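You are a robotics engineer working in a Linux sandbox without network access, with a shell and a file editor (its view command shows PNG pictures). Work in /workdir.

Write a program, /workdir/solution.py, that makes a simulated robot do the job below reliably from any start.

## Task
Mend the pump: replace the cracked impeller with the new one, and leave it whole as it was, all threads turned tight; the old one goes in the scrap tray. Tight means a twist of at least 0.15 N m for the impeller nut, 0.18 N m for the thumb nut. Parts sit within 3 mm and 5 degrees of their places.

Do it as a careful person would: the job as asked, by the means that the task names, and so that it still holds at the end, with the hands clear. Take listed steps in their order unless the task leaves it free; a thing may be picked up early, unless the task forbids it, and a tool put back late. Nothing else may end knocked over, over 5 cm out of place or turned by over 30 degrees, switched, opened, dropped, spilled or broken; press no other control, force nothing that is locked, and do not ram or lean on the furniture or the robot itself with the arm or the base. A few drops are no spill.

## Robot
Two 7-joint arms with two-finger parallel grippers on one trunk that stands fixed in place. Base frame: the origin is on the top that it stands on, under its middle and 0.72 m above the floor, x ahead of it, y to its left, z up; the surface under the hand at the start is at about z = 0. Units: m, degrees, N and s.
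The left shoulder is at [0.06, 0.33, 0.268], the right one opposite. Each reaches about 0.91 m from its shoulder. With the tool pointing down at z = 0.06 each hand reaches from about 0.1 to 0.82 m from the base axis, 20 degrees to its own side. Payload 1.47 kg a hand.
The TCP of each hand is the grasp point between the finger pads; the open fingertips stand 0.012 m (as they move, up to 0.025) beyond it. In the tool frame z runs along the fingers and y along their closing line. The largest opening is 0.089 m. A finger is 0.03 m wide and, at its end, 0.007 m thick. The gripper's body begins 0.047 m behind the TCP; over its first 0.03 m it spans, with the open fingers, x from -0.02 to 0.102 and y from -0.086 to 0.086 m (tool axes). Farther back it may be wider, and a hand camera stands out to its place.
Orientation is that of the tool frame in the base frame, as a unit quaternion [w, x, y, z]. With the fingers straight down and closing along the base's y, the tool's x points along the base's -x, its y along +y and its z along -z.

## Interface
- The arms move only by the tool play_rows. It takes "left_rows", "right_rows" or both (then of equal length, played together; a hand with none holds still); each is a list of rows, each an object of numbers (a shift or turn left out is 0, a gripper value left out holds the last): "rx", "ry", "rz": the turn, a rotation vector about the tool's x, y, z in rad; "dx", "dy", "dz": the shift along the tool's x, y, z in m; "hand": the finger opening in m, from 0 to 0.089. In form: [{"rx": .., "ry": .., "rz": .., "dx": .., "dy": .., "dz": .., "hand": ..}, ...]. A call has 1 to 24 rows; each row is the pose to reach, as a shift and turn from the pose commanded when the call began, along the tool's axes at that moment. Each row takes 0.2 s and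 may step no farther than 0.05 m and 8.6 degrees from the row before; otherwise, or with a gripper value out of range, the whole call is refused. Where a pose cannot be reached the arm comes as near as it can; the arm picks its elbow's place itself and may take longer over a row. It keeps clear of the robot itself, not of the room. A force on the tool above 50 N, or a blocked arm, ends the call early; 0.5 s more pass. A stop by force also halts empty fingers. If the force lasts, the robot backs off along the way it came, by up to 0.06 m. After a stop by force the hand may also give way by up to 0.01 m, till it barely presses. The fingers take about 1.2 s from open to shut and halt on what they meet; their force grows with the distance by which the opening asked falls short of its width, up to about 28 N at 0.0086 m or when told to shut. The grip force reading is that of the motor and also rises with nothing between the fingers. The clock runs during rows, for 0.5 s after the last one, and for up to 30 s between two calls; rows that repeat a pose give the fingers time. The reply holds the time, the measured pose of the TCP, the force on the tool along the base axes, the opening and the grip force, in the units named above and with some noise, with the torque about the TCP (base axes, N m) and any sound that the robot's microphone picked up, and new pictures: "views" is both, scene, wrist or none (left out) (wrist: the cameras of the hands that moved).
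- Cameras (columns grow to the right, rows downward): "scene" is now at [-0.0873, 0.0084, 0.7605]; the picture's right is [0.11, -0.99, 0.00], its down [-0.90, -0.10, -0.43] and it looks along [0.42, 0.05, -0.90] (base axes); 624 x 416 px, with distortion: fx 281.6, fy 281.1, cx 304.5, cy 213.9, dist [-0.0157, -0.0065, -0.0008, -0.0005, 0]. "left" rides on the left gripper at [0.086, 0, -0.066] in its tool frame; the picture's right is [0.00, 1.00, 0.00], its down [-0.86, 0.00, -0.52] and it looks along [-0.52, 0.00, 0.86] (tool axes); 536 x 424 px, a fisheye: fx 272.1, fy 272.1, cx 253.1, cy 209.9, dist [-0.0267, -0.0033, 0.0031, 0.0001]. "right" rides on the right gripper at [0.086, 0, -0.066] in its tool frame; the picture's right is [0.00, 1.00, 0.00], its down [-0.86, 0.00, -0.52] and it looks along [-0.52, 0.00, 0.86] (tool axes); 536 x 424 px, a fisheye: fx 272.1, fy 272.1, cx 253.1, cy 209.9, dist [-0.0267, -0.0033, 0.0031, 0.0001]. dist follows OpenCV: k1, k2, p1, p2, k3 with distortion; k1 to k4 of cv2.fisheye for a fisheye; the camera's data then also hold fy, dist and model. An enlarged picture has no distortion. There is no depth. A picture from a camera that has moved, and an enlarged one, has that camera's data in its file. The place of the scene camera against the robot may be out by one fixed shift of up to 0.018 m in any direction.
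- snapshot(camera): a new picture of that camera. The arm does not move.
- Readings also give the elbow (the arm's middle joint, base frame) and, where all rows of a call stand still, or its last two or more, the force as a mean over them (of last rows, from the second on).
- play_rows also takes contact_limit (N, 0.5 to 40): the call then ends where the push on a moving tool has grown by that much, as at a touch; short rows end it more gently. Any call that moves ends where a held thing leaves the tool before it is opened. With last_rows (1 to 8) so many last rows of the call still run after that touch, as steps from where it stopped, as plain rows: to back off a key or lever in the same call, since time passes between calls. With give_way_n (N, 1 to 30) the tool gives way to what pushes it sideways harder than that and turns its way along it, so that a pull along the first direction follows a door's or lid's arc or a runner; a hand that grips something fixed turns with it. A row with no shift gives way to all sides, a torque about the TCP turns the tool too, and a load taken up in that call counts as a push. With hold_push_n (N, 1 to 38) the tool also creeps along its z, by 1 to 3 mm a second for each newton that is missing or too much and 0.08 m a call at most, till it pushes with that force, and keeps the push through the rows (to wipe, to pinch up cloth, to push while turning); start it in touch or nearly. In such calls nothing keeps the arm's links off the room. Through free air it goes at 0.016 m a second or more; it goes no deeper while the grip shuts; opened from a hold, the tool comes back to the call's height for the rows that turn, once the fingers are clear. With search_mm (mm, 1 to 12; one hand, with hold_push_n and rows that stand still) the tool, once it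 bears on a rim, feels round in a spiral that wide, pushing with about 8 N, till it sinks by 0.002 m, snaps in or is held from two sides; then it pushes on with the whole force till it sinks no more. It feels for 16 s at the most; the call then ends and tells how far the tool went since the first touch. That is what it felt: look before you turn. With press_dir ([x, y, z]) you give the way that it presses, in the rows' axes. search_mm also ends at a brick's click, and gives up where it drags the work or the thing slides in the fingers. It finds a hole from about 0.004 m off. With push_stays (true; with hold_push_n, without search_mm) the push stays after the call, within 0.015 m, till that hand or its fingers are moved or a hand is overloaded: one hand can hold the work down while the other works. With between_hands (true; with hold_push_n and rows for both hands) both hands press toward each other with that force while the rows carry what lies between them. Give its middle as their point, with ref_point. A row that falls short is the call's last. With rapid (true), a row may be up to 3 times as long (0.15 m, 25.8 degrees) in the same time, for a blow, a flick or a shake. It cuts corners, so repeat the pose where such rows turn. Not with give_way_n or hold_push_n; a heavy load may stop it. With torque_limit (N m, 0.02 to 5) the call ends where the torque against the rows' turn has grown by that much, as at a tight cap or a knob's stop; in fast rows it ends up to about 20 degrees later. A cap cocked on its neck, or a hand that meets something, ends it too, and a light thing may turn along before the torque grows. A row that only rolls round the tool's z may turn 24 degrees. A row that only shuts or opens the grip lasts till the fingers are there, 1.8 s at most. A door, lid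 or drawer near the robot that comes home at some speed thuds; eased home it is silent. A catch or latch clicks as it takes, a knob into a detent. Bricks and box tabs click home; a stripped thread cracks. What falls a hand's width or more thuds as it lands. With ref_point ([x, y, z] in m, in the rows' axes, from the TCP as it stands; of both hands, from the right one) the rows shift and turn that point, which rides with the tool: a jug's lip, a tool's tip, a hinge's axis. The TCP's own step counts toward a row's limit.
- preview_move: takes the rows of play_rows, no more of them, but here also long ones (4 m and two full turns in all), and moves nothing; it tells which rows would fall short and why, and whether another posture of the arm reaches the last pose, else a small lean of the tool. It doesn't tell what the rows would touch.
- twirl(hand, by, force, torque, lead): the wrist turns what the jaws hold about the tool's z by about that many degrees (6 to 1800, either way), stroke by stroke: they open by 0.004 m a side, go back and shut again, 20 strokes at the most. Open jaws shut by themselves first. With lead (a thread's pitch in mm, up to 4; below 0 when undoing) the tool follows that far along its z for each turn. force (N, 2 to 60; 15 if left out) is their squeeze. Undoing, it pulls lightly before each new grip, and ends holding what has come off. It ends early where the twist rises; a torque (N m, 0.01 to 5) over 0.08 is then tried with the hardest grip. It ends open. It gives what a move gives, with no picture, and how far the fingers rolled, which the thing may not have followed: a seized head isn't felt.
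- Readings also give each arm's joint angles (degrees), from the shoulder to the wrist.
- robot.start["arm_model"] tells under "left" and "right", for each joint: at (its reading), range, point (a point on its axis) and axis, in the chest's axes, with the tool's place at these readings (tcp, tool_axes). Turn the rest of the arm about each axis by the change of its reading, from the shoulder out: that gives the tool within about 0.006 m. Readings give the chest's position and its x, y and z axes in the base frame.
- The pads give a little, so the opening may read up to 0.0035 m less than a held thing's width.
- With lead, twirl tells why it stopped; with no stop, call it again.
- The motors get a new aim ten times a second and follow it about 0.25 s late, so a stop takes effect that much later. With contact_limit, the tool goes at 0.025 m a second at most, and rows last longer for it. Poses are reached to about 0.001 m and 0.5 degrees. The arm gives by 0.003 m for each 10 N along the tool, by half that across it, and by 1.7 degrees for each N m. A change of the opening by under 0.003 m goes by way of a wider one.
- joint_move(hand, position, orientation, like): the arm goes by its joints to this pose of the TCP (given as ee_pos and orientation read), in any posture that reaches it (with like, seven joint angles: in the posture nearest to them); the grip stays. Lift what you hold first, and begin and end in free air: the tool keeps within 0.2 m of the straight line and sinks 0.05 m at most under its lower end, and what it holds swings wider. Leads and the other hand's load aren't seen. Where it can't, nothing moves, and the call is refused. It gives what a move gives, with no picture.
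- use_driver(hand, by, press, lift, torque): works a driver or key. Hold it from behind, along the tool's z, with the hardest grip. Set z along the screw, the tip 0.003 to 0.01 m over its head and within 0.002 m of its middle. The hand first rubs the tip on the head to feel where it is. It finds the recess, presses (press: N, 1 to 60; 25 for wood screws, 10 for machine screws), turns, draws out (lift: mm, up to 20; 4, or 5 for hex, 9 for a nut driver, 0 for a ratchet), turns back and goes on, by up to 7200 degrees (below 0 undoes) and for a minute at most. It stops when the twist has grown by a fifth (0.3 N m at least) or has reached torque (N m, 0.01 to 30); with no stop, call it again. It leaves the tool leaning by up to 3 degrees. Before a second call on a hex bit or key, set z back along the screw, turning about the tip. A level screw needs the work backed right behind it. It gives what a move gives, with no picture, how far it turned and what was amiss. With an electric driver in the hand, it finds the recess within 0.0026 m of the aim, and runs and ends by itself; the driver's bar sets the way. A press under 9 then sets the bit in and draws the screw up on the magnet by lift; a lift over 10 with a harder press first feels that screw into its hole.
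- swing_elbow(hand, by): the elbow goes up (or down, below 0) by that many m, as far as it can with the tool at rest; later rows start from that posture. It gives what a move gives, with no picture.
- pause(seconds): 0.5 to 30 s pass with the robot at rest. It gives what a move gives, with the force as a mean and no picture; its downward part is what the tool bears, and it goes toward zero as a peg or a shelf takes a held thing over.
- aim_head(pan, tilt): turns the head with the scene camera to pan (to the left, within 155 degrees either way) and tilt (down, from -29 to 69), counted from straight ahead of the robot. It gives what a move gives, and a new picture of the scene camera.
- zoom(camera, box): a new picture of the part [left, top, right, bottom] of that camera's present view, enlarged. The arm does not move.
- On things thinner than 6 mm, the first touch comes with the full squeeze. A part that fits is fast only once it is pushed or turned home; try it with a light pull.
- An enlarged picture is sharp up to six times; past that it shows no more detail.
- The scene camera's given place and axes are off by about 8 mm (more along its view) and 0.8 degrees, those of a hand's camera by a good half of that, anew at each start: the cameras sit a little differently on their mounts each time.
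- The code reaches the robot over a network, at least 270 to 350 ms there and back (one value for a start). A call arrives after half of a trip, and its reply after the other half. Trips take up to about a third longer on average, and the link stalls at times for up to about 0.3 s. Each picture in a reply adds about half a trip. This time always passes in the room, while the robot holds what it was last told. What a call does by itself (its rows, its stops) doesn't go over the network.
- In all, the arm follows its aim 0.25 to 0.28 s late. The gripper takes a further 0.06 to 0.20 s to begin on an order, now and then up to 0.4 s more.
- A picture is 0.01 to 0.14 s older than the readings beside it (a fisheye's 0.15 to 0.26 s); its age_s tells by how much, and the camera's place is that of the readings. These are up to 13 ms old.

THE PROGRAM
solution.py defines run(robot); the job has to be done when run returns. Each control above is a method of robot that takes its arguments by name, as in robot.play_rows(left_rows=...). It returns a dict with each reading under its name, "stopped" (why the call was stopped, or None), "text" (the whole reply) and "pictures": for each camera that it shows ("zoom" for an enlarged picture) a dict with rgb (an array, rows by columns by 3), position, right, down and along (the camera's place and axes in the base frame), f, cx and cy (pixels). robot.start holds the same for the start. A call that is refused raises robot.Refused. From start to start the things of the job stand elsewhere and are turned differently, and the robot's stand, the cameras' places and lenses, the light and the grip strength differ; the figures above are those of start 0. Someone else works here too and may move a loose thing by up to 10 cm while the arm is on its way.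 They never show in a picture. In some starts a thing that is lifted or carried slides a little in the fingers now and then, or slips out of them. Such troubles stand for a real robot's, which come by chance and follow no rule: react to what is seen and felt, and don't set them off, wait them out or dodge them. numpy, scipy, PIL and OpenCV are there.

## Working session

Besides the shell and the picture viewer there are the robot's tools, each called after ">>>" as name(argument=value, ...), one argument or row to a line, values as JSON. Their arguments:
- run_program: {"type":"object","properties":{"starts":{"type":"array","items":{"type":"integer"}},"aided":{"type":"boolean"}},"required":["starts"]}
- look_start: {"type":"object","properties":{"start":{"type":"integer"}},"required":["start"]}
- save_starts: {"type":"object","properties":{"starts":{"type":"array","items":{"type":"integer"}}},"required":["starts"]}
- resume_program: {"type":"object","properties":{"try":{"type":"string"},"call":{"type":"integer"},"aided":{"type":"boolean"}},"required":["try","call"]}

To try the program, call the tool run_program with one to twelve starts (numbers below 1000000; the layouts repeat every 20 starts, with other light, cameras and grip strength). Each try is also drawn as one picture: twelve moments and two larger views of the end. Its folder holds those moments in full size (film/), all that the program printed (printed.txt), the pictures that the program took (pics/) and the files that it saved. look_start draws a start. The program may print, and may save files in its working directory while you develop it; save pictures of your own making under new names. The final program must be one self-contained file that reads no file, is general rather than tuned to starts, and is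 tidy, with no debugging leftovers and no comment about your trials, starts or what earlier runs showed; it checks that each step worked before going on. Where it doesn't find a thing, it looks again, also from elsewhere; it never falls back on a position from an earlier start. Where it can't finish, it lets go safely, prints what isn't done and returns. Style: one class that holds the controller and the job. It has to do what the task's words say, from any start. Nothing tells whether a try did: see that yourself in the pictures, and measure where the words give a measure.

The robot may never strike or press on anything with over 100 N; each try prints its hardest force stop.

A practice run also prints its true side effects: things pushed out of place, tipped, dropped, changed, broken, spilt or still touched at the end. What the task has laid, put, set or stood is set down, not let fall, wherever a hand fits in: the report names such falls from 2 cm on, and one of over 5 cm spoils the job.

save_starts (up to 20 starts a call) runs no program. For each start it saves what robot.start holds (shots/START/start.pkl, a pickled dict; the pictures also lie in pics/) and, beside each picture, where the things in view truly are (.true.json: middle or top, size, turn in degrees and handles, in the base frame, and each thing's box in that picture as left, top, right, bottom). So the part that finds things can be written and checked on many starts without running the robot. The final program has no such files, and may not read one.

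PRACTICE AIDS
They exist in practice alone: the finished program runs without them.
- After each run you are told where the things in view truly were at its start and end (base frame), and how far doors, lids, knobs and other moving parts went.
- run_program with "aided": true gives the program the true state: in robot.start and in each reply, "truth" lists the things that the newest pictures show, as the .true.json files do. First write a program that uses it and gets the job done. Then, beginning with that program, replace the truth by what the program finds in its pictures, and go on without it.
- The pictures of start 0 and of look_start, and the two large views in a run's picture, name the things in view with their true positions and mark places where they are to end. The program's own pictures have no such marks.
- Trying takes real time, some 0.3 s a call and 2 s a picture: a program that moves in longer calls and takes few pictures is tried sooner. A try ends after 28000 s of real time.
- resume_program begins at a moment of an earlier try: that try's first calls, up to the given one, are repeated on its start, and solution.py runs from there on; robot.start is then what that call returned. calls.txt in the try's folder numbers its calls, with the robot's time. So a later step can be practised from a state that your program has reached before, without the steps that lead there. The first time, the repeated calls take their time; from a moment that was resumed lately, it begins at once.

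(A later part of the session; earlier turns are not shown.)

```bash
cd /workdir && sed -n 1,480p src/d_class.py
```

```text
def link_angles(reach, z):
    """Leans of upper arm and forearm from the upright that put the tool, pointing down, there."""
    wrist = np.array([z + WRIST_ABOVE - SHOULDER_Z, reach - WRIST_BEHIND])
    span = np.linalg.norm(wrist)
    cosines = (span**2 + LINKS**2 - LINKS[::-1]**2) / (2 * span * LINKS)
    return heading_of(wrist) + np.degrees(np.arccos(np.clip(cosines, -1, 1))) * [-1, 1]


def pointing_down(yaw):
    """Tool axes with the fingers straight down and the camera's side toward the heading yaw."""
    return turned([0, 0, yaw]) * [1, -1, -1]


def new_part(name, shape, colour, seat_z, **more):
    return SimpleNamespace(name=name, shape=shape, colour=colour, seat=np.array([0, 0, seat_z, 0.0]), pose=None,
                           where="pump", **SHAPES[shape], **more)


class PumpRepair:
    """Takes the pump apart, swaps its impeller and builds it up again.

    A step that does not work raises RuntimeError. Each part's `where` (pump, loose, hand, bench,
    lost or tray) lets the step be taken up again from the state that it left.
    """

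    def __init__(self, robot):
        self.robot = robot
        self.reading = dict(robot.start)
        self.hand = self.worker = self.helper = None
        self.raised = set()
        self.aim, self.yaw = np.zeros(3), 0.0
        self.mounts = {}
        self.views = []
        self.bare = np.zeros(GRID.shape[:2], bool)
        self.levels = self.room = None
        self.thumb_nuts = [new_part(f"{side} thumb nut", "thumb nut", "brass", 0.14, pitch=0.00125, twist=0.28)
                           for side in ("near", "far")]
        self.guard = new_part("guard", "guard", "blue", 0.073)
        self.cap_nut = new_part("impeller nut", "cap nut", "red", 0.11, pitch=0.001, twist=0.25)
        self.old = new_part("cracked impeller", "impeller", "tan", 0.08)
        self.new = new_part("new impeller", "impeller", "white", 0.08)
        self.tray = new_part("scrap tray", "tray", "orange", 0)
        self.new.where = self.tray.where = "lost"
        self.things = [*self.thumb_nuts, self.guard, self.cap_nut, self.old, self.new, self.tray]

    # The job

    def run(self):
        steps = [("find the pump", self.survey, ()), ("measure the pump", self.calibrate, ()),
                 ("find the new impeller", self.visit, (self.new,))]
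        steps += [(f"take off the {part.name}", self.remove, (part,))
                  for part in (*self.thumb_nuts, self.guard, self.cap_nut, self.old)]
        steps += [(f"fit the {part.name}", self.install, (part,))
                  for part in (self.new, self.cap_nut, self.guard, *self.thumb_nuts)]
        steps.append(("put the cracked impeller in the scrap tray", self.scrap, ()))
        while steps and self.attempt(*steps[0]):
            steps.pop(0)
        if not self.attempt("bring the hands clear", self.stand_clear, ()):
            steps.append(("bring the hands clear",))
        print("Not done: " + "; ".join(step[0] for step in steps) if steps else "The pump is mended.")

    def attempt(self, label, step, arguments):
        for _ in range(TRIES):
            try:
                self.back_off()
                step(*arguments)
                print(f"Done: {label}")
                return True
            except RuntimeError as trouble:
                print(f"Trouble in '{label}': {trouble}")
        return False

    def remove(self, part):
        if part.where in ("pump", "loose"):
            self.take_off(part)
        if part.where == "hand":
            self.lay_down(shared=part is self.old)
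        else:
            self.visit(part)

    def install(self, part):
        if part.where == "loose":
            self.take_off(part)
        if self.held:
            self.lay_down(shared=self.hand != self.worker)
        self.pick_up(part)
        if self.hand != self.worker:
            self.lay_down(shared=True)
            self.pick_up(part)
        if self.hand != self.worker:
            raise RuntimeError(f"the {part.name} is out of the working arm's reach")
        if hasattr(part, "pitch"):
            self.screw_on(part)
        else:
            self.slide_on(part)
        self.back_off()
        pose = self.locate(part, part.seat, 0.006, 15)
        if pose is None or np.linalg.norm(pose[:2] - part.seat[:2]) > 0.002 or abs(pose[3] - part.seat[3]) > 6:
            raise RuntimeError(f"the {part.name} does not sit in its place")
        part.where = "pump"

    def scrap(self):
        if self.held:
            self.lay_down()
        self.visit(self.tray)
        carrier = self.hand
        self.pick_up(self.old, carrier)
        if self.hand != carrier:
            self.lay_down(shared=True)
            self.pick_up(self.old, carrier)
        self.visit(self.tray)
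        self.set_down(self.tray.pose[:2], TRAY_FLOOR)
        self.visit(self.tray)
        pose = self.locate(self.old, self.old.pose, 0.015, 60)
        if pose is None or np.linalg.norm(pose[:2] - self.tray.pose[:2]) > 0.035:
            raise RuntimeError("the cracked impeller is not seen in the tray")
        self.old.where = "tray"

    def stand_clear(self):
        if self.held:
            self.lay_down()
        self.raise_arms()

    # Readings

    @property
    def held(self):
        return next((part for part in self.things if part.where == "hand"), None)

    @property
    def tcp(self):
        return np.array(self.reading[self.hand + "_ee_pos"])

    @property
    def gap(self):
        return self.reading[self.hand + "_finger_gap"]

    @property
    def base(self):
        return BASES[self.hand]

    def tool_axes(self):
        return Rotation.from_quat(np.roll(self.reading[self.hand + "_orientation"], -1)).as_matrix()

    def command(self, name, **arguments):
        try:
            reply = getattr(self.robot, name)(**arguments)
        except self.robot.Refused as refusal:
            raise RuntimeError(f"{name} was refused: {refusal}") from refusal
        self.reading.update(reply)
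        return reply

    def check_hold(self, stopped=None):
        part = self.held
        if part and stopped:
            self.command("pause", seconds=0.5)
        if part and self.gap < part.width - 0.008:
            part.where, part.pose = "lost", np.array([*self.tcp[:2], 0, 0])
            raise RuntimeError(f"the {part.name} is no longer between the fingers")

    def feel(self):
        """Mean force and the twist about the upright with the hand at rest."""
        reply = self.command("pause", seconds=0.6)
        return np.array(reply[self.hand + "_ft_force"]), reply[self.hand + "_ft_torque"][2]

    # Small moves, with the tool pointing down

    def move(self, shift=(0, 0, 0), turn=0, grip=None, pace=0.02, **limits):
        """Set the fingers, then shift (base axes) and turn the tool. Tells whether a limit ended the move."""
        rows = [] if grip is None else [{"hand": grip}]
        local = np.array([*(np.asarray(shift) @ pointing_down(self.yaw)), -np.radians(turn)])
        count = int(np.ceil(max(np.linalg.norm(shift) / pace, abs(turn) / 22)))
        rows += [dict(zip(("dx", "dy", "dz", "rz"), (local * i / count).tolist())) for i in range(1, count + 1)]
        if not rows:
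            return False
        reply = self.command("play_rows", **{self.hand + "_rows": rows}, **limits)
        self.aim, self.yaw = self.aim + shift, self.yaw + turn
        short = "out of reach" in reply["text"]
        if reply["stopped"] and "contact_limit" in limits:
            self.aim[2] = self.tcp[2]
        elif reply["stopped"] or short:
            self.aim, self.yaw = self.tcp, self.wrist_yaw(self.tcp, heading_of(self.tool_axes()[:, 0]))
        self.check_hold(reply["stopped"])
        if short or (reply["stopped"] and not limits):
            raise RuntimeError(reply["stopped"] or "the arm fell short of its aim")
        return bool(reply["stopped"])

    def lift(self, rise, **options):
        return self.move((0, 0, rise), **options)

    def lower(self, z, limit=5):
        """Go down to z or to a touch; tells whether something was touched."""
        return self.lift(z - self.aim[2], pace=max(0.003, abs(z - self.aim[2]) / 20), contact_limit=limit)

    def centre(self, place, z):
        """Bring the TCP to the height z and, by its readings, over the place."""
        self.move([*place, z] - self.aim)
        for _ in range(3):
            miss = place - self.tcp[:2]
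            if np.linalg.norm(miss) < 0.0007:
                break
            self.move([*(0.7 * miss), 0])

    def back_off(self):
        """Let go of what is still on the pump, and rise clear of whatever is under the hand."""
        if self.hand is None or self.hand in self.raised:
            return
        if not self.held and self.gap < 0.04:
            self.move(grip=OPEN)
        self.map_obstacles()
        heights = self.aim[2] + np.arange(0, 0.16, 0.01)
        poses = np.array([[*self.aim[:2], z - 0.015, self.yaw] for z in heights])
        self.lift(heights[np.argmax(self.clearance(poses) > 0)] - self.aim[2])

    # Long moves

    def wrist_yaw(self, place, yaw=None, period=360):
        """The like of yaw that is nearest to the middle of the wrist's range at that place."""
        outward = heading_of(place[:2] - self.base)
        return outward if yaw is None else outward + wrap(yaw - outward, period)

    def joint_move(self, hand, position, axes, joints):
        mirror = -np.sign(BASES[hand][1])
        reply = self.command("joint_move", hand=hand, position=np.asarray(position).tolist(),
                             orientation=np.roll(Rotation.from_matrix(axes).as_quat(), 1).tolist(),
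                             like=(joints * np.array([mirror, 1, mirror, 1, mirror, 1, mirror])).tolist())
        return reply["stopped"]

    def swing_to(self, pose):
        outward = self.wrist_yaw(pose)
        upper, fore = link_angles(np.linalg.norm(pose[:2] - self.base), pose[2]) - LINK_BENDS
        stopped = self.joint_move(self.hand, pose[:3], pointing_down(pose[3]),
                                  [outward, upper, 0, fore - upper, 0, 180 - fore, outward - pose[3]])
        self.raised.discard(self.hand)
        self.aim, self.yaw = np.array(pose[:3]), pose[3]
        if stopped:
            self.aim, self.yaw = self.tcp, self.wrist_yaw(self.tcp, heading_of(self.tool_axes()[:, 0]))
        self.check_hold(stopped)
        if stopped:
            raise RuntimeError(stopped)

    def ready_pose(self):
        inward = -50 * np.sign(self.base[1])
        return np.array([*(self.base + 0.38 * unit(inward)), 0.42, inward])

    def raise_arms(self):
        """Stand both arms upright, out of each other's way and of the head's view."""
        if self.hand and self.hand not in self.raised:
            self.travel(self.ready_pose())
        for hand in sorted(set(BASES) - self.raised, key=lambda h: abs(self.reading[h + "_ee_pos"][1])):
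            inward = -50 * np.sign(BASES[hand][1])
            stopped = self.joint_move(hand, [*(BASES[hand] + 0.28 * unit(inward)), 0.985],
                                      pointing_down(inward) @ turned([0, 90, 0]), [inward, 0, 0, 10, 0, 80, 0])
            if stopped:
                raise RuntimeError(stopped)
            self.raised.add(hand)

    def use(self, hand):
        """Work with this arm from now on, with the other one raised."""
        if hand != self.hand:
            self.raise_arms()
            self.hand = hand
        if hand in self.raised:
            self.swing_to(self.ready_pose())

    def between(self, start, goal, shares):
        """Poses (x, y, z, yaw) at those shares of the way that the joints take from one pose to another."""
        ends = [[self.wrist_yaw(pose), *link_angles(np.linalg.norm(pose[:2] - self.base), pose[2]), pose[3]]
                for pose in (start, goal)]
        way = ends[0] + np.outer(shares, np.subtract(ends[1], ends[0]))
        up, out = unit(way[:, 1:3]) @ LINKS
        places = self.base + ((out + WRIST_BEHIND) * unit(way[:, 0])).T
        return np.column_stack([places, up + SHOULDER_Z - WRIST_ABOVE, way[:, 3]])

    def travel(self, goal):
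        """Go to a pose (x, y, z, yaw) by the lowest route that keeps clear of everything."""
        self.use(self.hand)
        self.map_obstacles()
        start, goal = np.array([*self.aim, self.yaw]), np.array(goal, float)
        routes = [[start, goal]]
        for height in np.arange(min(start[2], goal[2]) + 0.01, 0.48, 0.03):
            for shares in ((0.35, 0.65), (0, 0.65), (0.35, 1), (0, 1)):
                for yaw in (None, start[3], goal[3]):
                    stops = self.between(start, goal, shares)
                    stops[:, 2] = np.maximum(stops[:, 2], height)
                    stops[:, 3] = stops[:, 3] if yaw is None else yaw
                    if all(abs(stop[3] - self.wrist_yaw(stop)) <= WRIST_RANGE + 5 for stop in stops):
                        routes.append([start, *stops, goal])

        def room(route):
            legs = [self.between(a, b, np.linspace(0, 1, 20)) for a, b in zip(route, route[1:])]
            return self.clearance(np.concatenate(legs)).min()

        rooms = np.minimum([room(route) for route in routes], 0.025)
        if rooms.max() < min(0, *self.clearance([start, goal])) - 0.003:
            raise RuntimeError("no clear way there is known")
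        for stop in routes[np.argmax(rooms > rooms.max() - 0.003)][1:]:
            if np.abs(stop - [*self.aim, self.yaw]).max() > 1e-4:
                self.swing_to(stop)

    # The room for the hand

    def map_obstacles(self, without=None):
        """For each level of height, work out how far each cell is from anything taller."""
        heights = np.zeros(GRID.shape[:2])
        known = self.bare.copy()

        def add(middle, heading, half, radius, top, explains=0.03):
            local = np.abs((GRID[..., :2] - middle) @ turned([0, 0, heading])[:2, :2])
            distance = np.linalg.norm(np.maximum(local - half, 0), axis=-1) - radius
            heights[distance <= 0] = np.maximum(heights[distance <= 0], top)
            known[distance <= explains] = True

        for base in BASES.values():
            add(base, 0, 0, 0.07, 0.19, 0.08)
        add((0, 0), 0, 0, 0.05, 0.06)
        add((-0.015, 0), 0, (0.08, 0.015), 0.008, 0.11)
        add((-0.04, 0), 0, (0.04, 0), 0.02, WALL)
        if self.guard.pose is not None:
            middle, heading = self.guard.seat[:2], self.guard.seat[3]
            add(middle, heading, (0.08, 0.06), 0.008, 0.075, 0.04)
            add(middle, heading, (STUD_OFFSET, 0), 0.016, 0.16)
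            add(middle, heading, 0, 0.046, 0.16)
        for thing in self.things:
            if thing.where in ("bench", "tray"):
                top = 0 if thing is without else thing.pose[2] + thing.height
                add(thing.pose[:2], 0, 0, thing.radius, top)
                if thing is self.guard:
                    add(thing.pose[:2], thing.pose[3], (STUD_OFFSET, 0), 0.016, top)
        labels = cv2.connectedComponents(cv2.morphologyEx(known.astype(np.uint8), cv2.MORPH_OPEN, disc(2)))[1]
        known = (labels == np.bincount(labels[labels > 0]).argmax()).astype(np.uint8)
        heights[cv2.morphologyEx(known, cv2.MORPH_CLOSE, disc(2)) == 0] = UNSEEN
        heights[cv2.fillConvexPoly(known, cv2.convexHull(cv2.findNonZero(known)), 1) == 0] = WALL
        self.levels = np.unique(heights)
        self.room = np.array([cv2.distanceTransform((heights <= level).astype(np.uint8), cv2.DIST_L2, 5)
                              for level in self.levels]) * CELL

    def clearance(self, poses):
        """The sideways room left round the hand, its wrist and its load at each pose (x, y, z, yaw)."""
        poses = np.atleast_2d(poses)
        discs = list(HAND_DISCS)
        if self.held:
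            discs.append((0, 0, -self.held.depth, self.held.radius))
        if self.held is self.guard:
            discs += [(*(side * STUD_OFFSET * unit(self.guard.turn)), -0.035, 0.018) for side in (1, -1)]
        discs = np.array(discs)
        places = poses[:, :1] + 1j * poses[:, 1:2]
        outward = np.exp(1j * np.angle(places - complex(*self.base)))
        spots = places + np.hstack([np.exp(1j * np.radians(poses[:, 3:])) * (discs[:, 0] + 1j * discs[:, 1]),
                                    outward * ARM_DISCS[:, 0]])
        discs = np.vstack([discs, ARM_DISCS])
        level = np.maximum(np.searchsorted(self.levels, poses[:, 2:3] + discs[:, 2] - 0.008) - 1, 0)
        i = np.clip(np.rint((spots.real - GRID[0, 0, 0]) / CELL).astype(int), 0, GRID.shape[0] - 1)
        j = np.clip(np.rint((spots.imag - GRID[0, 0, 1]) / CELL).astype(int), 0, GRID.shape[1] - 1)
        return (self.room[level, i, j] - discs[:, 3]).min(1)

    def roomiest_yaw(self, place, z, yaws=None):
        """The yaw, of those given or of all, that leaves the hand most room at the place, and that room."""
        outward = self.wrist_yaw(place)
        turns = np.arange(-WRIST_RANGE, WRIST_RANGE + 1, 10) if yaws is None else wrap(np.subtract(yaws, outward))
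        rooms = self.clearance([[*place[:2], z, outward + turn] for turn in turns]) - (np.abs(turns) > WRIST_RANGE)
        best = np.argmax(np.minimum(rooms, 0.04) - 5e-5 * np.abs(turns))
        return outward + turns[best], rooms[best]

    def turn_range(self, z):
        """The lowest and the highest yaw to which the hand can turn at the height z under its present place."""
        ends = []
        for way in (-1, 1):
            turns = way * np.arange(10, WRIST_RANGE + 11 - way * (self.yaw - self.wrist_yaw(self.aim)), 10)
            rows = [{"dz": float(self.aim[2] - z), "rz": float(-np.radians(turn))} for turn in (0, *turns)]
            short = re.search(r"fall short: row (\d+)",
                              self.command("preview_move", **{self.hand + "_rows": rows[:24]})["text"])
            free = self.clearance([[*self.aim, self.yaw + turn] for turn in turns]) > 0.01
            count = min(int(short.group(1)) - 2 if short else 23, np.argmin([*free, False]))
            ends.append(self.yaw + way * 10 * max(count - 1, 0))
        if ends[1] - ends[0] < 60:
            raise RuntimeError("there is no room to turn the hand")
        return ends

    # Pictures

    def view_of(self, picture, camera):
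        """A picture with its camera's place, corrected for how the camera really sits on its mount."""
        mount = self.mounts.get(camera, np.zeros(6))
        axes = np.column_stack([picture["right"], picture["down"], picture["along"]])
        return {"fy": picture["f"], **picture, "camera": camera, "axes": axes @ turned(mount[3:]),
                "position": picture["position"] + axes @ mount[:3] / 1000}

    def wide_view(self, reply, camera):
        """A whole picture, with its tones counted from the bench's and with the arms that may block it."""
        view = self.view_of(reply["pictures"][camera], camera)
        tone = tones(view)
        near = (np.abs(GRID[..., :2] - [0.2, 0]) < [0.2, 0.24]).all(-1)
        bench = sample(tone, project(view, GRID[self.bare if self.bare.any() else near][::7]))
        bench = bench[bench[:, 0] > 3.8]
        view["tone"] = tone - (np.median(bench, 0) if len(bench) > 40 else np.float32([4.8, 0, 0]))
        view["arms"] = [([*base, z], 0.085) for base in BASES.values() for z in (0, 0.06, 0.12)]
        view["arms"] += [(ball, 0.13) for hand, base in BASES.items()
                         for ball in np.linspace([*base, SHOULDER_Z], self.reading[hand + "_elbow"], 4)]
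        return view

    @staticmethod
    def unblocked(view, points):
        rays = points - view["position"]
        rays = rays / np.linalg.norm(rays, axis=-1, keepdims=True)
        balls = np.array([ball for ball, _ in view["arms"]]) - view["position"]
        radii = np.array([radius for _, radius in view["arms"]])
        return (rays @ balls.T < np.sqrt(np.maximum((balls**2).sum(1) - radii**2, 0))).all(-1)

    def note_bench(self, view):
        """Mark the cells where the picture shows the bare bench."""
        mask = coloured(cv2.GaussianBlur(view["tone"], (0, 0), 1), "bench").astype(np.uint8)
        seen = sample(cv2.morphologyEx(mask, cv2.MORPH_OPEN, disc(2)), project(view, GRID)) > 0
        self.bare |= seen & self.unblocked(view, GRID)
        return view

    def head_views(self):
        self.raise_arms()
        for pan in (-50, 50, 0):
            yield self.wide_view(self.command("aim_head", pan=pan, tilt=62), "scene")

    def hand_view(self):
        return self.wide_view(self.command("snapshot", camera=self.hand), self.hand)

    def views_from_above(self, place):
        for turn in (0, 120, -120):
            pose = [*place, 0.42, self.wrist_yaw(place) + turn]
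            self.map_obstacles()
            if self.clearance(pose)[0] > 0.03:
                self.travel(pose)
                yield self.note_bench(self.hand_view())

    def close_picture(self, middle, radius):
        """An enlarged picture from the hand's camera of what lies round a point."""
        axes = self.tool_axes()
        right, down, along = CAMERA_AXES @ axes.T
        lens = self.robot.start["pictures"][self.hand]
        view = self.view_of({**lens, "position": self.tcp + axes @ CAMERA_PLACE,
                             "right": right, "down": down, "along": along}, self.hand)
        corners = project(view, middle + radius * np.vstack([view["axes"].T, -view["axes"].T]))
        size = np.array(lens["rgb"].shape[1::-1])
        half = np.clip(np.ptp(corners, axis=0).max() / 2, 30, size[1] / 2)
        centre = np.clip((corners.max(0) + corners.min(0)) / 2, half, size - half)
        box = np.rint([*(centre - half), *(centre + half)]).astype(int).tolist()
        return self.command("zoom", camera=self.hand, box=box)["pictures"]["zoom"]

    def trace(self, part, guess, reach, sweep=0):
        """Look closely for an upright part. Gives the picture, the pixel of its top and its fitted pose, or None."""
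        top = np.array([0, 0, part.face])
        picture = self.close_picture(guess[:3] + 0.8 * top, part.extent + reach + 0.004)
        view = self.view_of(picture, self.hand)
        pose, share = fit_outline(view, part.shape, guess[:4], reach, sweep, free=(0, 1, 2))
        if share < part.match or abs(pose[2] - guess[2]) > (0.006 if self.hand in self.mounts else 0.025):
            return None
        return picture, project(view, pose[:3] + top), pose

    def locate(self, part, guess, reach, sweep=0):
        """The pose (x, y, z, turn) of a part that stands upright at the guess's height, or None."""
        traced = self.trace(part, guess, reach, sweep)
        if traced is None:
            return None
        picture, pixel, pose = traced
        place = on_plane(self.view_of(picture, self.hand), pixel, guess[2] + part.face)
        return np.array([*place[:2], guess[2], pose[3]])

    # Finding things

    def set_pump(self, studs):
        """Work out where each part belongs from the places of the near and the far stud."""
        for part in self.things[:-1]:
            part.seat[[0, 1, 3]] = *studs.mean(0), heading_of(studs[1] - studs[0])
        for nut, stud in zip(self.thumb_nuts, studs):
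            nut.seat[:2] = stud
        for part in self.things:
            if part.where == "pump":
                part.pose = part.seat.copy()

    def survey(self):
        self.views = [self.note_bench(view) for view in self.head_views()]
        sights = [studs for studs in map(pump_in, self.views) if studs is not None]
```

```bash
cd /workdir && sed -n 480,1100p src/d_class.py; cat src/_dev.py; cat build.sh
```

```text
        sights = [studs for studs in map(pump_in, self.views) if studs is not None]
        for hand in BASES:
            if not sights:
                self.use(hand)
                sights = [studs for studs in map(pump_in, self.views_from_above(self.ready_pose()[:2]))
                          if studs is not None]
        if not sights:
            raise RuntimeError("no pump is seen")
        studs = sights[-1]
        self.helper, self.worker = sorted(BASES, key=lambda hand: np.linalg.norm(studs.mean(0) - BASES[hand]))
        self.set_pump(studs[np.argsort(np.linalg.norm(studs - BASES[self.worker], axis=1))])

    def calibrate(self):
        """From views of the thumb nuts from all sides, find the studs and how the hand's camera really sits."""
        self.use(self.worker)
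        middle, line = self.guard.seat[:2].copy(), self.wrist_yaw(self.guard.seat, self.guard.seat[3], 180)
        studs = np.array([nut.seat[:2] for nut in self.thumb_nuts])
        sights = []
        for shift, z, turn in ((0, 0.32, 0), (0, 0.22, 90), (0.03, 0.21, 45), (-0.03, 0.21, -45), (0, 0.22, -90)):
            place = studs.mean(0) + shift * unit(line)
            self.map_obstacles()
            yaw, room = self.roomiest_yaw(place, z, line + turn + np.array([0, 15, 30]) * np.sign(turn))
            if room < 0.01:
                continue
            self.travel([*place, z, yaw])
            for k, nut in enumerate(self.thumb_nuts):
                reach = 0.016 if any(sight[0] == k for sight in sights) else 0.04
                traced = self.trace(nut, np.array([*studs[k], *nut.seat[2:]]), reach)
                if traced:
                    sights.append((k, *traced[:2]))
                    studs[k] = on_plane(self.view_of(traced[0], self.hand), traced[1], STUD_NUT_TOP)[:2]

        def misses(unknown):
            self.mounts[self.hand] = unknown[:6]
            return np.concatenate([on_plane(self.view_of(picture, self.hand), pixel, STUD_NUT_TOP)[:2] * 1000
                                   - unknown[6:].reshape(2, 2)[k] for k, picture, pixel in sights])

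        if len(sights) < 6:
            raise RuntimeError("the thumb nuts are not seen clearly")
        unknown = least_squares(lambda u: np.r_[2 * np.arcsinh(misses(u) / 0.3), u[:3] / 5, u[3:6] / 0.5],
                                np.r_[np.zeros(6), studs.ravel() * 1000]).x
        studs = unknown[6:].reshape(2, 2) / 1000
        if (np.percentile(np.abs(misses(unknown)), 80) > 0.6
                or abs(np.linalg.norm(studs[1] - studs[0]) - 2 * STUD_OFFSET) > 0.0015):
            del self.mounts[self.hand]
            raise RuntimeError("the views of the thumb nuts disagree")
        self.set_pump(studs)
        self.bare[:] = False
        for view in self.views:
            view["position"] = view["position"] + [*(studs.mean(0) - middle), 0]
            self.note_bench(view)
        self.views = [*self.views_from_above(studs.mean(0)), *self.views]
        for thing in (self.new, self.tray):
            places = [place for view in self.views for place in self.candidates(view, thing)]
            if places:
                thing.where, thing.pose = "bench", np.array([*places[0], 0, 0])

    def candidates(self, view, thing):
        """Places on the bench where the picture shows something like the thing, the likeliest first."""
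        twins = [other.pose[:2] for other in self.things
                 if other is not thing and other.colour == thing.colour and other.where == "bench"]
        found = sorted(patches(view, thing.colour, 0.6 * thing.height, thing.patch), key=lambda patch: -patch[1])
        return [place for place, bench_share in found
                if bench_share > 0.4 and self.unblocked(view, np.array([*place, 0]))
                and all(np.linalg.norm(place - twin) > 0.03 for twin in twins)
                and (thing is not self.new or three_bladed(view, place))]

    def leads(self, thing):
        """Places to look for the thing at: where it was last seen, then what ever more pictures suggest."""
        if thing.where == "bench":
            yield thing.pose[:2]
        if self.hand not in self.raised:
            yield from self.candidates(self.hand_view(), thing)
            self.travel([*self.aim[:2], max(self.aim[2], 0.25), self.yaw])
            yield from self.candidates(self.hand_view(), thing)
        if self.held:
            return
        for view in list(self.head_views())[::-1]:
            yield from self.candidates(view, thing)
        for hand in (self.worker, self.helper):
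            for heading in (50, 80, 10, -40):
                self.use(hand)
                for view in self.views_from_above(self.base + 0.36 * unit(-heading * np.sign(self.base[1]))):
                    yield from self.candidates(view, thing)
                    self.use(hand)

    def hover(self, thing, hand):
        """Bring a hand, this one if it can, over the thing so that it could go down to it."""
        depth = self.old.depth + TRAY_FLOOR if thing is self.tray else thing.depth
        for hand in [self.hand] if self.held else sorted(BASES, key=lambda other: other != hand):
            if not REACH[0] < np.linalg.norm(thing.pose[:2] - BASES[hand]) < REACH[1]:
                continue
            self.use(hand)
            self.map_obstacles(without=thing)
            yaw, room = self.roomiest_yaw(thing.pose, depth, thing.pose[3] + np.array([0, 180]))
            if thing is not self.guard or room < 0.015:
                yaw, room = self.roomiest_yaw(thing.pose, depth)
            if room > 0:
                self.travel([*thing.pose[:2], depth + (0.11 if thing is self.tray else 0.06), yaw])
                return True
        return False

    def visit(self, thing, hand=None):
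        """Find a thing on the bench, wherever it is by now, and stop over it with its pose known closely."""
        if not self.held and self.hand not in self.raised:
            self.move(grip=WIDE)
        for place in self.leads(thing):
            thing.where, thing.pose = "bench", np.array([*place, 0, 0 if thing.pose is None else thing.pose[3]])
            for _ in range(3):
                if not self.hover(thing, hand or self.worker):
                    break
                if thing is self.tray:
                    pose = next((np.array([*p, 0, 0]) for p, _ in patches(self.hand_view(), "orange", 0.025, 0.135)),
                                None)
                else:
                    pose = self.locate(thing, thing.pose, 0.025, 90 if thing is self.guard else 60)
                if pose is None:
                    break
                change, thing.pose = pose - thing.pose, pose
                if np.linalg.norm(change[:2]) < 0.012 and (thing is not self.guard or abs(change[3]) < 15):
                    return
            thing.where = "lost"
        raise RuntimeError(f"the {thing.name} is not found where a hand can get at it")

    # Handling parts

    def grasp(self, part):
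        """Go down round the part from above and shut the fingers on it."""
        self.move(grip=part.width + (0.016 if self.hand in self.mounts else 0.026))
        z = part.pose[2] + part.depth
        self.centre(part.pose[:2], z + 0.025)
        if self.lower(z) and self.tcp[2] > z + 0.002:
            raise RuntimeError(f"the fingers met something on their way to the {part.name}")
        self.centre(part.pose[:2], z)
        self.move(grip=0)
        if abs(self.gap - part.width) > 0.004:
            raise RuntimeError(f"the fingers did not close on the {part.name}")

    def take(self, part):
        """Note that the part is in the hand, and lift it clear."""
        part.where, part.turn = "hand", part.pose[3] - self.yaw
        self.lift(0.03, pace=0.005)
        self.back_off()

    def pick_up(self, part, hand=None):
        self.visit(part, hand)
        self.grasp(part)
        self.take(part)

    def lay_down(self, shared=False):
        """Set the held part on a free spot of the bench; a shared spot is in reach of both arms."""
        self.map_obstacles()
        places = GRID[::4, ::4, :2].reshape(-1, 2)
        own, other = (np.linalg.norm(places - self.base * [1, side], axis=1) for side in (1, -1))
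        places = places[(places[:, 0] > 0.15) & (own > 0.27) & (own < 0.6) & (other > 0.27)
                        & (other < (0.62 if shared else 2))]
        poses = np.array([[*place, self.held.depth, self.wrist_yaw(place) + turn]
                          for place in places for turn in (0, 45, -45, 90, -90)])
        rooms = self.clearance(poses)
        best = np.argmax(np.minimum(rooms, 0.05) - 0.04 * np.linalg.norm(poses[:, :2] - self.guard.seat[:2], axis=1))
        if rooms[best] < 0.01:
            raise RuntimeError("there is no free spot on the bench")
        self.travel(poses[best] + [0, 0, 0.06, 0])
        self.set_down(poses[best, :2], 0)

    def set_down(self, place, floor):
        part = self.held
        self.move([*(place - self.aim[:2]), 0])
        if not self.lower(floor + part.depth - 0.006, 4) or self.tcp[2] > floor + part.depth + 0.012:
            self.bare[np.linalg.norm(GRID[..., :2] - place, axis=-1) < 0.03] = False
            raise RuntimeError(f"the {part.name} did not come down on a free surface")
        self.lift(0.0005)
        part.where, part.pose = "bench", np.array([*place, floor, self.yaw + part.turn])
        self.lift(0.06, grip=part.width + 0.016)
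        pose = self.locate(part, part.pose, 0.012, 20)
        if pose is None:
            raise RuntimeError(f"the {part.name} is not seen standing where it was set down")
        part.pose = pose

    def over_seat(self, part):
        """Bring the hand over the part's place on the pump, turned so that a held part is the right way round."""
        self.use(self.worker)
        self.map_obstacles()
        z = max(0.21, 0.18 + part.depth) if self.held else 0.22
        if hasattr(part, "pitch"):
            yaws = None
        elif self.held:
            yaws = part.seat[3] - part.turn + np.arange(0, 360, 180 if part is self.guard else 120)
            if part is not self.guard:
                yaws = yaws[np.abs(wrap(yaws - self.guard.seat[3], 180)) < 62]
        else:
            yaws = self.guard.seat[3] + np.array([0, 180])
        self.travel([*part.seat[:2], z, self.roomiest_yaw(part.seat, z, yaws)[0]])

    def take_off(self, part):
        self.over_seat(part)
        if part.where == "pump":
            self.move(grip=WIDE)
            pose = self.locate(part, part.seat, 0.005, 60 if part is self.old else 10)
            if pose is None:
                raise RuntimeError(f"the {part.name} is not seen on the pump")
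            if part is self.old:
                self.new.seat[3] = part.pose[3] = part.seat[3] + 60 * np.rint((pose[3] - part.seat[3]) / 60)
        if hasattr(part, "pitch"):
            self.unscrew(part)
        else:
            self.grasp(part)
            part.where = "loose"
            for _ in range(3):
                if self.lift(0.01, pace=0.004, contact_limit=14):
                    self.give_way(self.feel()[0])
            if self.tcp[2] < part.pose[2] + part.depth + 0.015:
                raise RuntimeError(f"the {part.name} does not come off")
        self.take(part)

    def give_way(self, force):
        """Shift the hand sideways to where the force pushes it."""
        self.move([*np.clip(force[:2] * 0.00015, -0.0015, 0.0015), 0])

    def line_up(self, part):
        """See how the held part sits in the fingers, turn it to its seat's heading and tell where the TCP must be."""
        self.check_hold()
        pose = self.locate(part, np.array([*(self.tcp - [0, 0, part.depth]), self.yaw + part.turn]), 0.006, 15)
        if pose is None:
            raise RuntimeError(f"the {part.name} sits badly in the fingers")
        place = part.seat[:2] - (pose[:2] - self.tcp[:2])
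        if not hasattr(part, "pitch"):
            part.turn = pose[3] - self.yaw
            self.move(turn=wrap(part.seat[3] - pose[3], 60))
        return place

    def slide_on(self, part):
        """Lower the impeller on to its shaft, or the guard on to its studs, and let go once it is home."""
        self.over_seat(part)
        home = part.seat[2] + part.depth
        self.centre(self.line_up(part), home + part.entry + 0.004)
        rest = self.feel()[0]
        for wiggle in (0, 0, 3, -6, 3, 0):
            self.lower(home - 0.005, 8)
            part.pose = np.array([*part.seat[:2], self.tcp[2] - part.depth, part.seat[3]])
            if self.tcp[2] < home + 0.002:
                break
            force = self.feel()[0] - rest
            self.lift(0.003)
            self.give_way(force)
            self.move(turn=wiggle * (0.3 if part is self.guard else 1))
        else:
            raise RuntimeError(f"the {part.name} does not go home")
        self.lift(0.001)
        part.where = "loose"
        self.move(grip=part.width + 0.016)

    # Threads

    def on_thread(self, rest):
        """Whether a light pull on the gripped nut is resisted; the hand ends where it began."""
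        start = self.aim[2]
        for _ in range(2):
            self.lift(0.002)
            resisted = self.feel()[0][2] - rest[2] < -2
            if resisted:
                break
        self.lift(start - self.aim[2])
        return resisted

    def unscrew(self, nut):
        """Undo a nut stroke by stroke; ends gripping it, free of its thread."""
        low, high = self.turn_range(nut.pose[2] + nut.depth)
        rest = self.feel()[0]
        self.move(turn=low - self.yaw)
        self.grasp(nut)
        nut.where = "loose"
        for _ in range(int(MOST_TURNS * 360 / (high - low))):
            rise = nut.pitch * (high - self.yaw) / 360
            self.move((0, 0, rise), high - self.yaw, grip=0)
            nut.pose[2] += rise
            if abs(self.gap - nut.width) > 0.004:
                nut.where = "lost"
                raise RuntimeError(f"the {nut.name} is no longer between the fingers")
            if not self.on_thread(rest):
                return
            self.move(turn=low - self.yaw, grip=nut.width + 0.012)
        raise RuntimeError(f"the {nut.name} does not come off")

    def screw_on(self, nut):
        """Start the held nut on its thread, run it down and turn it tight."""
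        self.over_seat(nut)
        home = nut.seat[2] + nut.depth
        low, high = self.turn_range(home)
        self.move(turn=high - self.yaw)
        place = self.line_up(nut)
        self.centre(place, home + nut.entry + 0.008)
        rest = self.feel()[0]
        for _ in range(4):
            if not self.lower(home + nut.entry - 0.005, 4):
                raise RuntimeError(f"the {nut.name} did not meet its thread")
            self.lift(-0.001)
            self.move((0, 0, -nut.pitch * (self.yaw - low) / 360), low - self.yaw, torque_limit=0.1)
            if self.on_thread(rest):
                break
            self.lift(0.005)
            self.move(turn=high - self.yaw)
        else:
            raise RuntimeError(f"the {nut.name} does not start on its thread")
        nut.where = "loose"
        for _ in range(int(MOST_TURNS * 360 / (high - low))):
            nut.pose = np.array([*nut.seat[:2], max(self.aim[2], home) - nut.depth, 0])
            self.move([*(nut.seat[:2] - self.aim[:2]), max(home - self.aim[2], 0)], grip=nut.width + 0.012)
            self.move(turn=high - self.yaw)
            fall = min(nut.pitch * (high - low) / 360, self.aim[2] - home)
            if self.move((0, 0, -fall), low - high, grip=nut.width - 0.004, torque_limit=0.08):
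                if self.tighten(nut, low, high):
                    return
        raise RuntimeError(f"the {nut.name} does not come tight")

    def tighten(self, nut, low, high):
        """With a new, hard grip, turn the nut in small steps till its twist is felt. Tells whether it was."""
        self.move(grip=nut.width + 0.012)
        self.swing_to(np.array([*nut.seat[:2], self.aim[2], min(high, (low + high) / 2 + 45)]))
        rest = np.mean([self.feel()[1] for _ in range(3)])
        self.move(grip=0)
        twist = 0
        for _ in range(20):
            self.move(turn=-3 if twist > 0.06 else -5)
            twist = abs(self.reading[self.hand + "_ft_torque"][2] - rest)
            if twist > nut.twist - 0.03:
                twist = abs(np.mean([self.feel()[1] for _ in range(3)]) - rest)
            if twist > nut.twist - 0.02 or self.yaw < low + 5:
                break
        self.move(grip=nut.width + 0.012)
        if twist > nut.twist - 0.02:
            print(f"The {nut.name} is tight at {twist:.2f} N m")
        return twist > nut.twist - 0.02


def run(robot):
    PumpRepair(robot).run()


# ---- DEV ----
import sys, pickle, time, traceback
np.set_printoptions(precision=1, suppress=True, linewidth=200)
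FITS = []
_fit = fit_outline
def fit_outline(view, shape, guess, *a, **k):
    pose, share = _fit(view, shape, guess, *a, **k)
    v = {x: y for x, y in view.items() if x != 'rgb'}; v['jpg'] = cv2.imencode('.jpg', view['rgb'], [1, 97])[1]
    FITS.append((v, shape, np.array(guess), a, k, pose, share))
    print('   FIT', len(FITS) - 1, shape, 'at', pose[:3] * 1000, 'd', (pose[:3] - guess[:3]) * 1000, pose[3:], 'q %.2f' % share)
    return pose, share
class Dev(PumpRepair):
    n = 0
    def command(self, name, **k):
        try: r = super().command(name, **k)
        except RuntimeError as e: print('   REFUSED', name, k, e); raise
        self.n += 1
        rows = [v for a, v in k.items() if a.endswith('_rows')]
        kk = {a: v for a, v in k.items() if not a.endswith('_rows') and a not in ('orientation', 'like', 'box', 'hand', 'position', 'camera', 'seconds')}
        if rows: kk['rows'] = '%d g%s %s' % (len(rows[0]), rows[0][0].get('hand'), np.array([rows[0][-1].get(x, 0) * s for x, s in (('dx', 1000), ('dy', 1000), ('dz', 1000), ('rz', -57.3))]))
        extra = [l for l in r['text'].split('\n') if not l.startswith(('time_s', 'left_', 'right_', 'chest', 'head pan')) and 'joints allow' not in l and 'picture' not in l]
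        h = self.hand; R = self.reading
        st = '' if not h or name in ('zoom', 'snapshot', 'preview_move') else '%s %s yaw %.0f F %s Tz %s gap %.1f' % (h[0], self.tcp * 1000, heading_of(self.tool_axes()[:, 0]), R[h + '_ft_force'], R[h + '_ft_torque'][2], self.gap * 1000)
        if name == 'joint_move': st += ' q %s' % np.array(R[k['hand'] + '_joint angles']).astype(int)
        print('[%d] %.0f' % (self.n, R['time_s']), '<'.join(f.name for f in traceback.extract_stack()[-2:-5:-1]), kk or '', st, r['stopped'] or '', extra or '')
        return r
    def attempt(self, label, step, args):
        state = {k: v for k, v in self.__dict__.items() if k not in ('robot', 'views', 'room', 'reading')}
        pickle.dump(state, open('state_%03d.pkl' % self.n, 'wb'))
        print('STEP', label, 'call', self.n)
        ok = super().attempt(label, step, args)
        if self.levels is not None and 'take off the cr' in label or 'find the new' in label or not ok:
            h = sum((r == 0) * 1. for r in self.room) if self.room is not None else self.bare * 1.
            cv2.imwrite('map_%03d.png' % self.n, cv2.applyColorMap((h / h.max() * 255).astype(np.uint8)[::-1, ::-1], 2))
        return ok
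def run(robot):
    out = sys.stdout; sys.stdout = open('log.txt', 'w', buffering=1); t = time.process_time()
    try: Dev(robot).run()
    except Exception: print(traceback.format_exc())
    finally:
        pickle.dump(FITS, open('fits.pkl', 'wb')); sys.stdout = out
        L = open('log.txt').read().split('\n'); print('\n'.join([l[:130] for l in L if l.startswith('Trouble')][:4] + [L[-2][:100] or L[-3]]), 'cpu %.0f' % (time.process_time() - t))
cd /workdir; { cat src/_head.py; sed '1,5d' src/a_geom.py | sed '1i\\'; for f in b_outline c_colour d_class; do echo; echo; cat src/$f.py; done; [ "$1" = final ] || cat src/_dev.py; } > solution.py; python3 -c "import solution" && python3 -m pyflakes solution.py 2>/dev/null; wc -l solution.py
```

```bash
cd /workdir && bash build.sh
```

```text
1145 solution.py
```

>>> run_program(
  starts=[3,0],
  aided=true,
)

```text
start 3: the program ran to its end; ended at 2851 s after 1624 calls; force stops 0; side effects: none; picture: runs/014_start3/film.png
truly, at the start (base frame, m): new impeller middle [0.245, -0.116, 0.015], turned -5.0 degrees; impeller guard middle [0.276, 0.148, 0.117], turned -135.0 degrees; impeller nut middle [0.276, 0.148, 0.12], turned -135.0 degrees; thumb nut middle [0.32, 0.193, 0.149], turned -135.0 degrees; thumb nut middle [0.231, 0.104, 0.149], turned -135.0 degrees; cracked impeller middle [0.274, 0.147, 0.095], turned -135.0 degrees; pump scrap top [0.555, 0.407, 0.004], turned -135.0 degrees; leaflet middle [0.64, 0.053, 0.133], turned -118.0 degrees; scrap tray middle [0.555, 0.407, 0.015], turned -135.0 degrees
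truly, at the end (base frame, m): new impeller middle [0.278, 0.148, 0.095], turned -16.0 degrees; impeller guard middle [0.275, 0.148, 0.116], turned -135.0 degrees; impeller nut middle [0.276, 0.148, 0.12], turned 120.0 degrees; thumb nut middle [0.32, 0.193, 0.149], turned 73.0 degrees; thumb nut middle [0.231, 0.104, 0.149], turned 57.0 degrees; cracked impeller middle [0.556, 0.406, 0.019], turned 8.0 degrees; pump scrap top [0.555, 0.407, 0.004], turned -135.0 degrees
Trouble in 'put the cracked impeller in the scrap tray': the scrap tray is not found where a hand can get at it
Trouble in 'put the cracked impeller in the scrap tray': the scrap tray is not found where a hand can get at it
Trouble in 'put the cracked impeller in the scrap tray': the scrap tray is not found where a hand can get at it
Trouble in 'put the cracked impeller in the scrap tray': the scrap tray is not found where a hand can get at it
Not done: put the cracked impeller in the scrap tray cpu 30

start 0: the program ran to its end; ended at 882 s after 416 calls; force stops 0; side effects: none; picture: runs/014_start0/film.png
truly, at the start (base frame, m): new impeller middle [0.121, -0.054, 0.015], turned 145.0 degrees; impeller guard middle [0.17, 0.113, 0.117], turned -135.0 degrees; impeller nut middle [0.17, 0.113, 0.12], turned -135.0 degrees; thumb nut middle [0.214, 0.158, 0.149], turned -135.0 degrees; thumb nut middle [0.125, 0.069, 0.149], turned -135.0 degrees; cracked impeller middle [0.168, 0.111, 0.095], turned -135.0 degrees; pump scrap top [0.449, 0.371, 0.004], turned -135.0 degrees; leaflet middle [0.497, 0.053, 0.133], turned -139.0 degrees; scrap tray middle [0.449, 0.371, 0.015], turned -135.0 degrees
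truly, at the end (base frame, m): new impeller middle [0.168, 0.111, 0.095], turned -135.0 degrees; impeller guard middle [0.32, 0.21, 0.044], turned -26.0 degrees; impeller nut middle [0.259, -0.084, 0.013], turned -150.0 degrees; thumb nut middle [0.219, -0.108, 0.01], turned 26.0 degrees; thumb nut middle [0.32, -0.25, 0.01], turned -115.0 degrees; cracked impeller middle [0.219, -0.033, 0.015], turned -118.0 degrees; pump scrap top [0.449, 0.371, 0.004], turned -135.0 degrees
Trouble in 'take off the guard': the guard is no longer between the fingers
Trouble in 'fit the impeller nut': the impeller nut is no longer between the fingers
Trouble in 'fit the impeller nut': no clear way there is known
Trouble in 'fit the impeller nut': no clear way there is known
Not done: fit the impeller nut; fit the guard; fit the near thumb nut; fit the far thumb nut; put th cpu 14
```

```bash
cd /workdir; grep -E "^(STEP|Trouble|The |Done)" runs/014_start3/log.txt | cut -c1-150; echo; grep -E "^(STEP|Trouble|The )" runs/014_start0/log.txt | cut -c1-150
```

```text
STEP find the pump call 0
Done: find the pump
STEP measure the pump call 5
Done: measure the pump
STEP find the new impeller call 27
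Done: find the new impeller
STEP take off the near thumb nut call 32
Done: take off the near thumb nut
STEP take off the far thumb nut call 105
Done: take off the far thumb nut
STEP take off the guard call 171
Done: take off the guard
STEP take off the impeller nut call 191
Done: take off the impeller nut
STEP take off the cracked impeller call 257
Done: take off the cracked impeller
STEP fit the new impeller call 282
Done: fit the new impeller
STEP fit the impeller nut call 308
The impeller nut is tight at 0.30 N m
Done: fit the impeller nut
STEP fit the guard call 728
Done: fit the guard
STEP fit the near thumb nut call 754
The near thumb nut is tight at 0.28 N m
Done: fit the near thumb nut
STEP fit the far thumb nut call 896
The far thumb nut is tight at 0.27 N m
Done: fit the far thumb nut
STEP put the cracked impeller in the scrap tray call 1296
Trouble in 'put the cracked impeller in the scrap tray': the scrap tray is not found where a hand can get at it
Trouble in 'put the cracked impeller in the scrap tray': the scrap tray is not found where a hand can get at it
Trouble in 'put the cracked impeller in the scrap tray': the scrap tray is not found where a hand can get at it
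Trouble in 'put the cracked impeller in the scrap tray': the scrap tray is not found where a hand can get at it
Trouble in 'put the cracked impeller in the scrap tray': the scrap tray is not found where a hand can get at it
STEP bring the hands clear call 1622
Done: bring the hands clear

STEP find the pump call 0
STEP measure the pump call 5
STEP find the new impeller call 27
STEP take off the near thumb nut call 34
STEP take off the far thumb nut call 102
STEP take off the guard call 172
Trouble in 'take off the guard': the guard is no longer between the fingers
STEP take off the impeller nut call 197
STEP take off the cracked impeller call 263
STEP fit the new impeller call 287
STEP fit the impeller nut call 313
Trouble in 'fit the impeller nut': the impeller nut is no longer between the fingers
Trouble in 'fit the impeller nut': no clear way there is known
Trouble in 'fit the impeller nut': no clear way there is known
Trouble in 'fit the impeller nut': no clear way there is known
Trouble in 'fit the impeller nut': no clear way there is known
STEP bring the hands clear call 415
```

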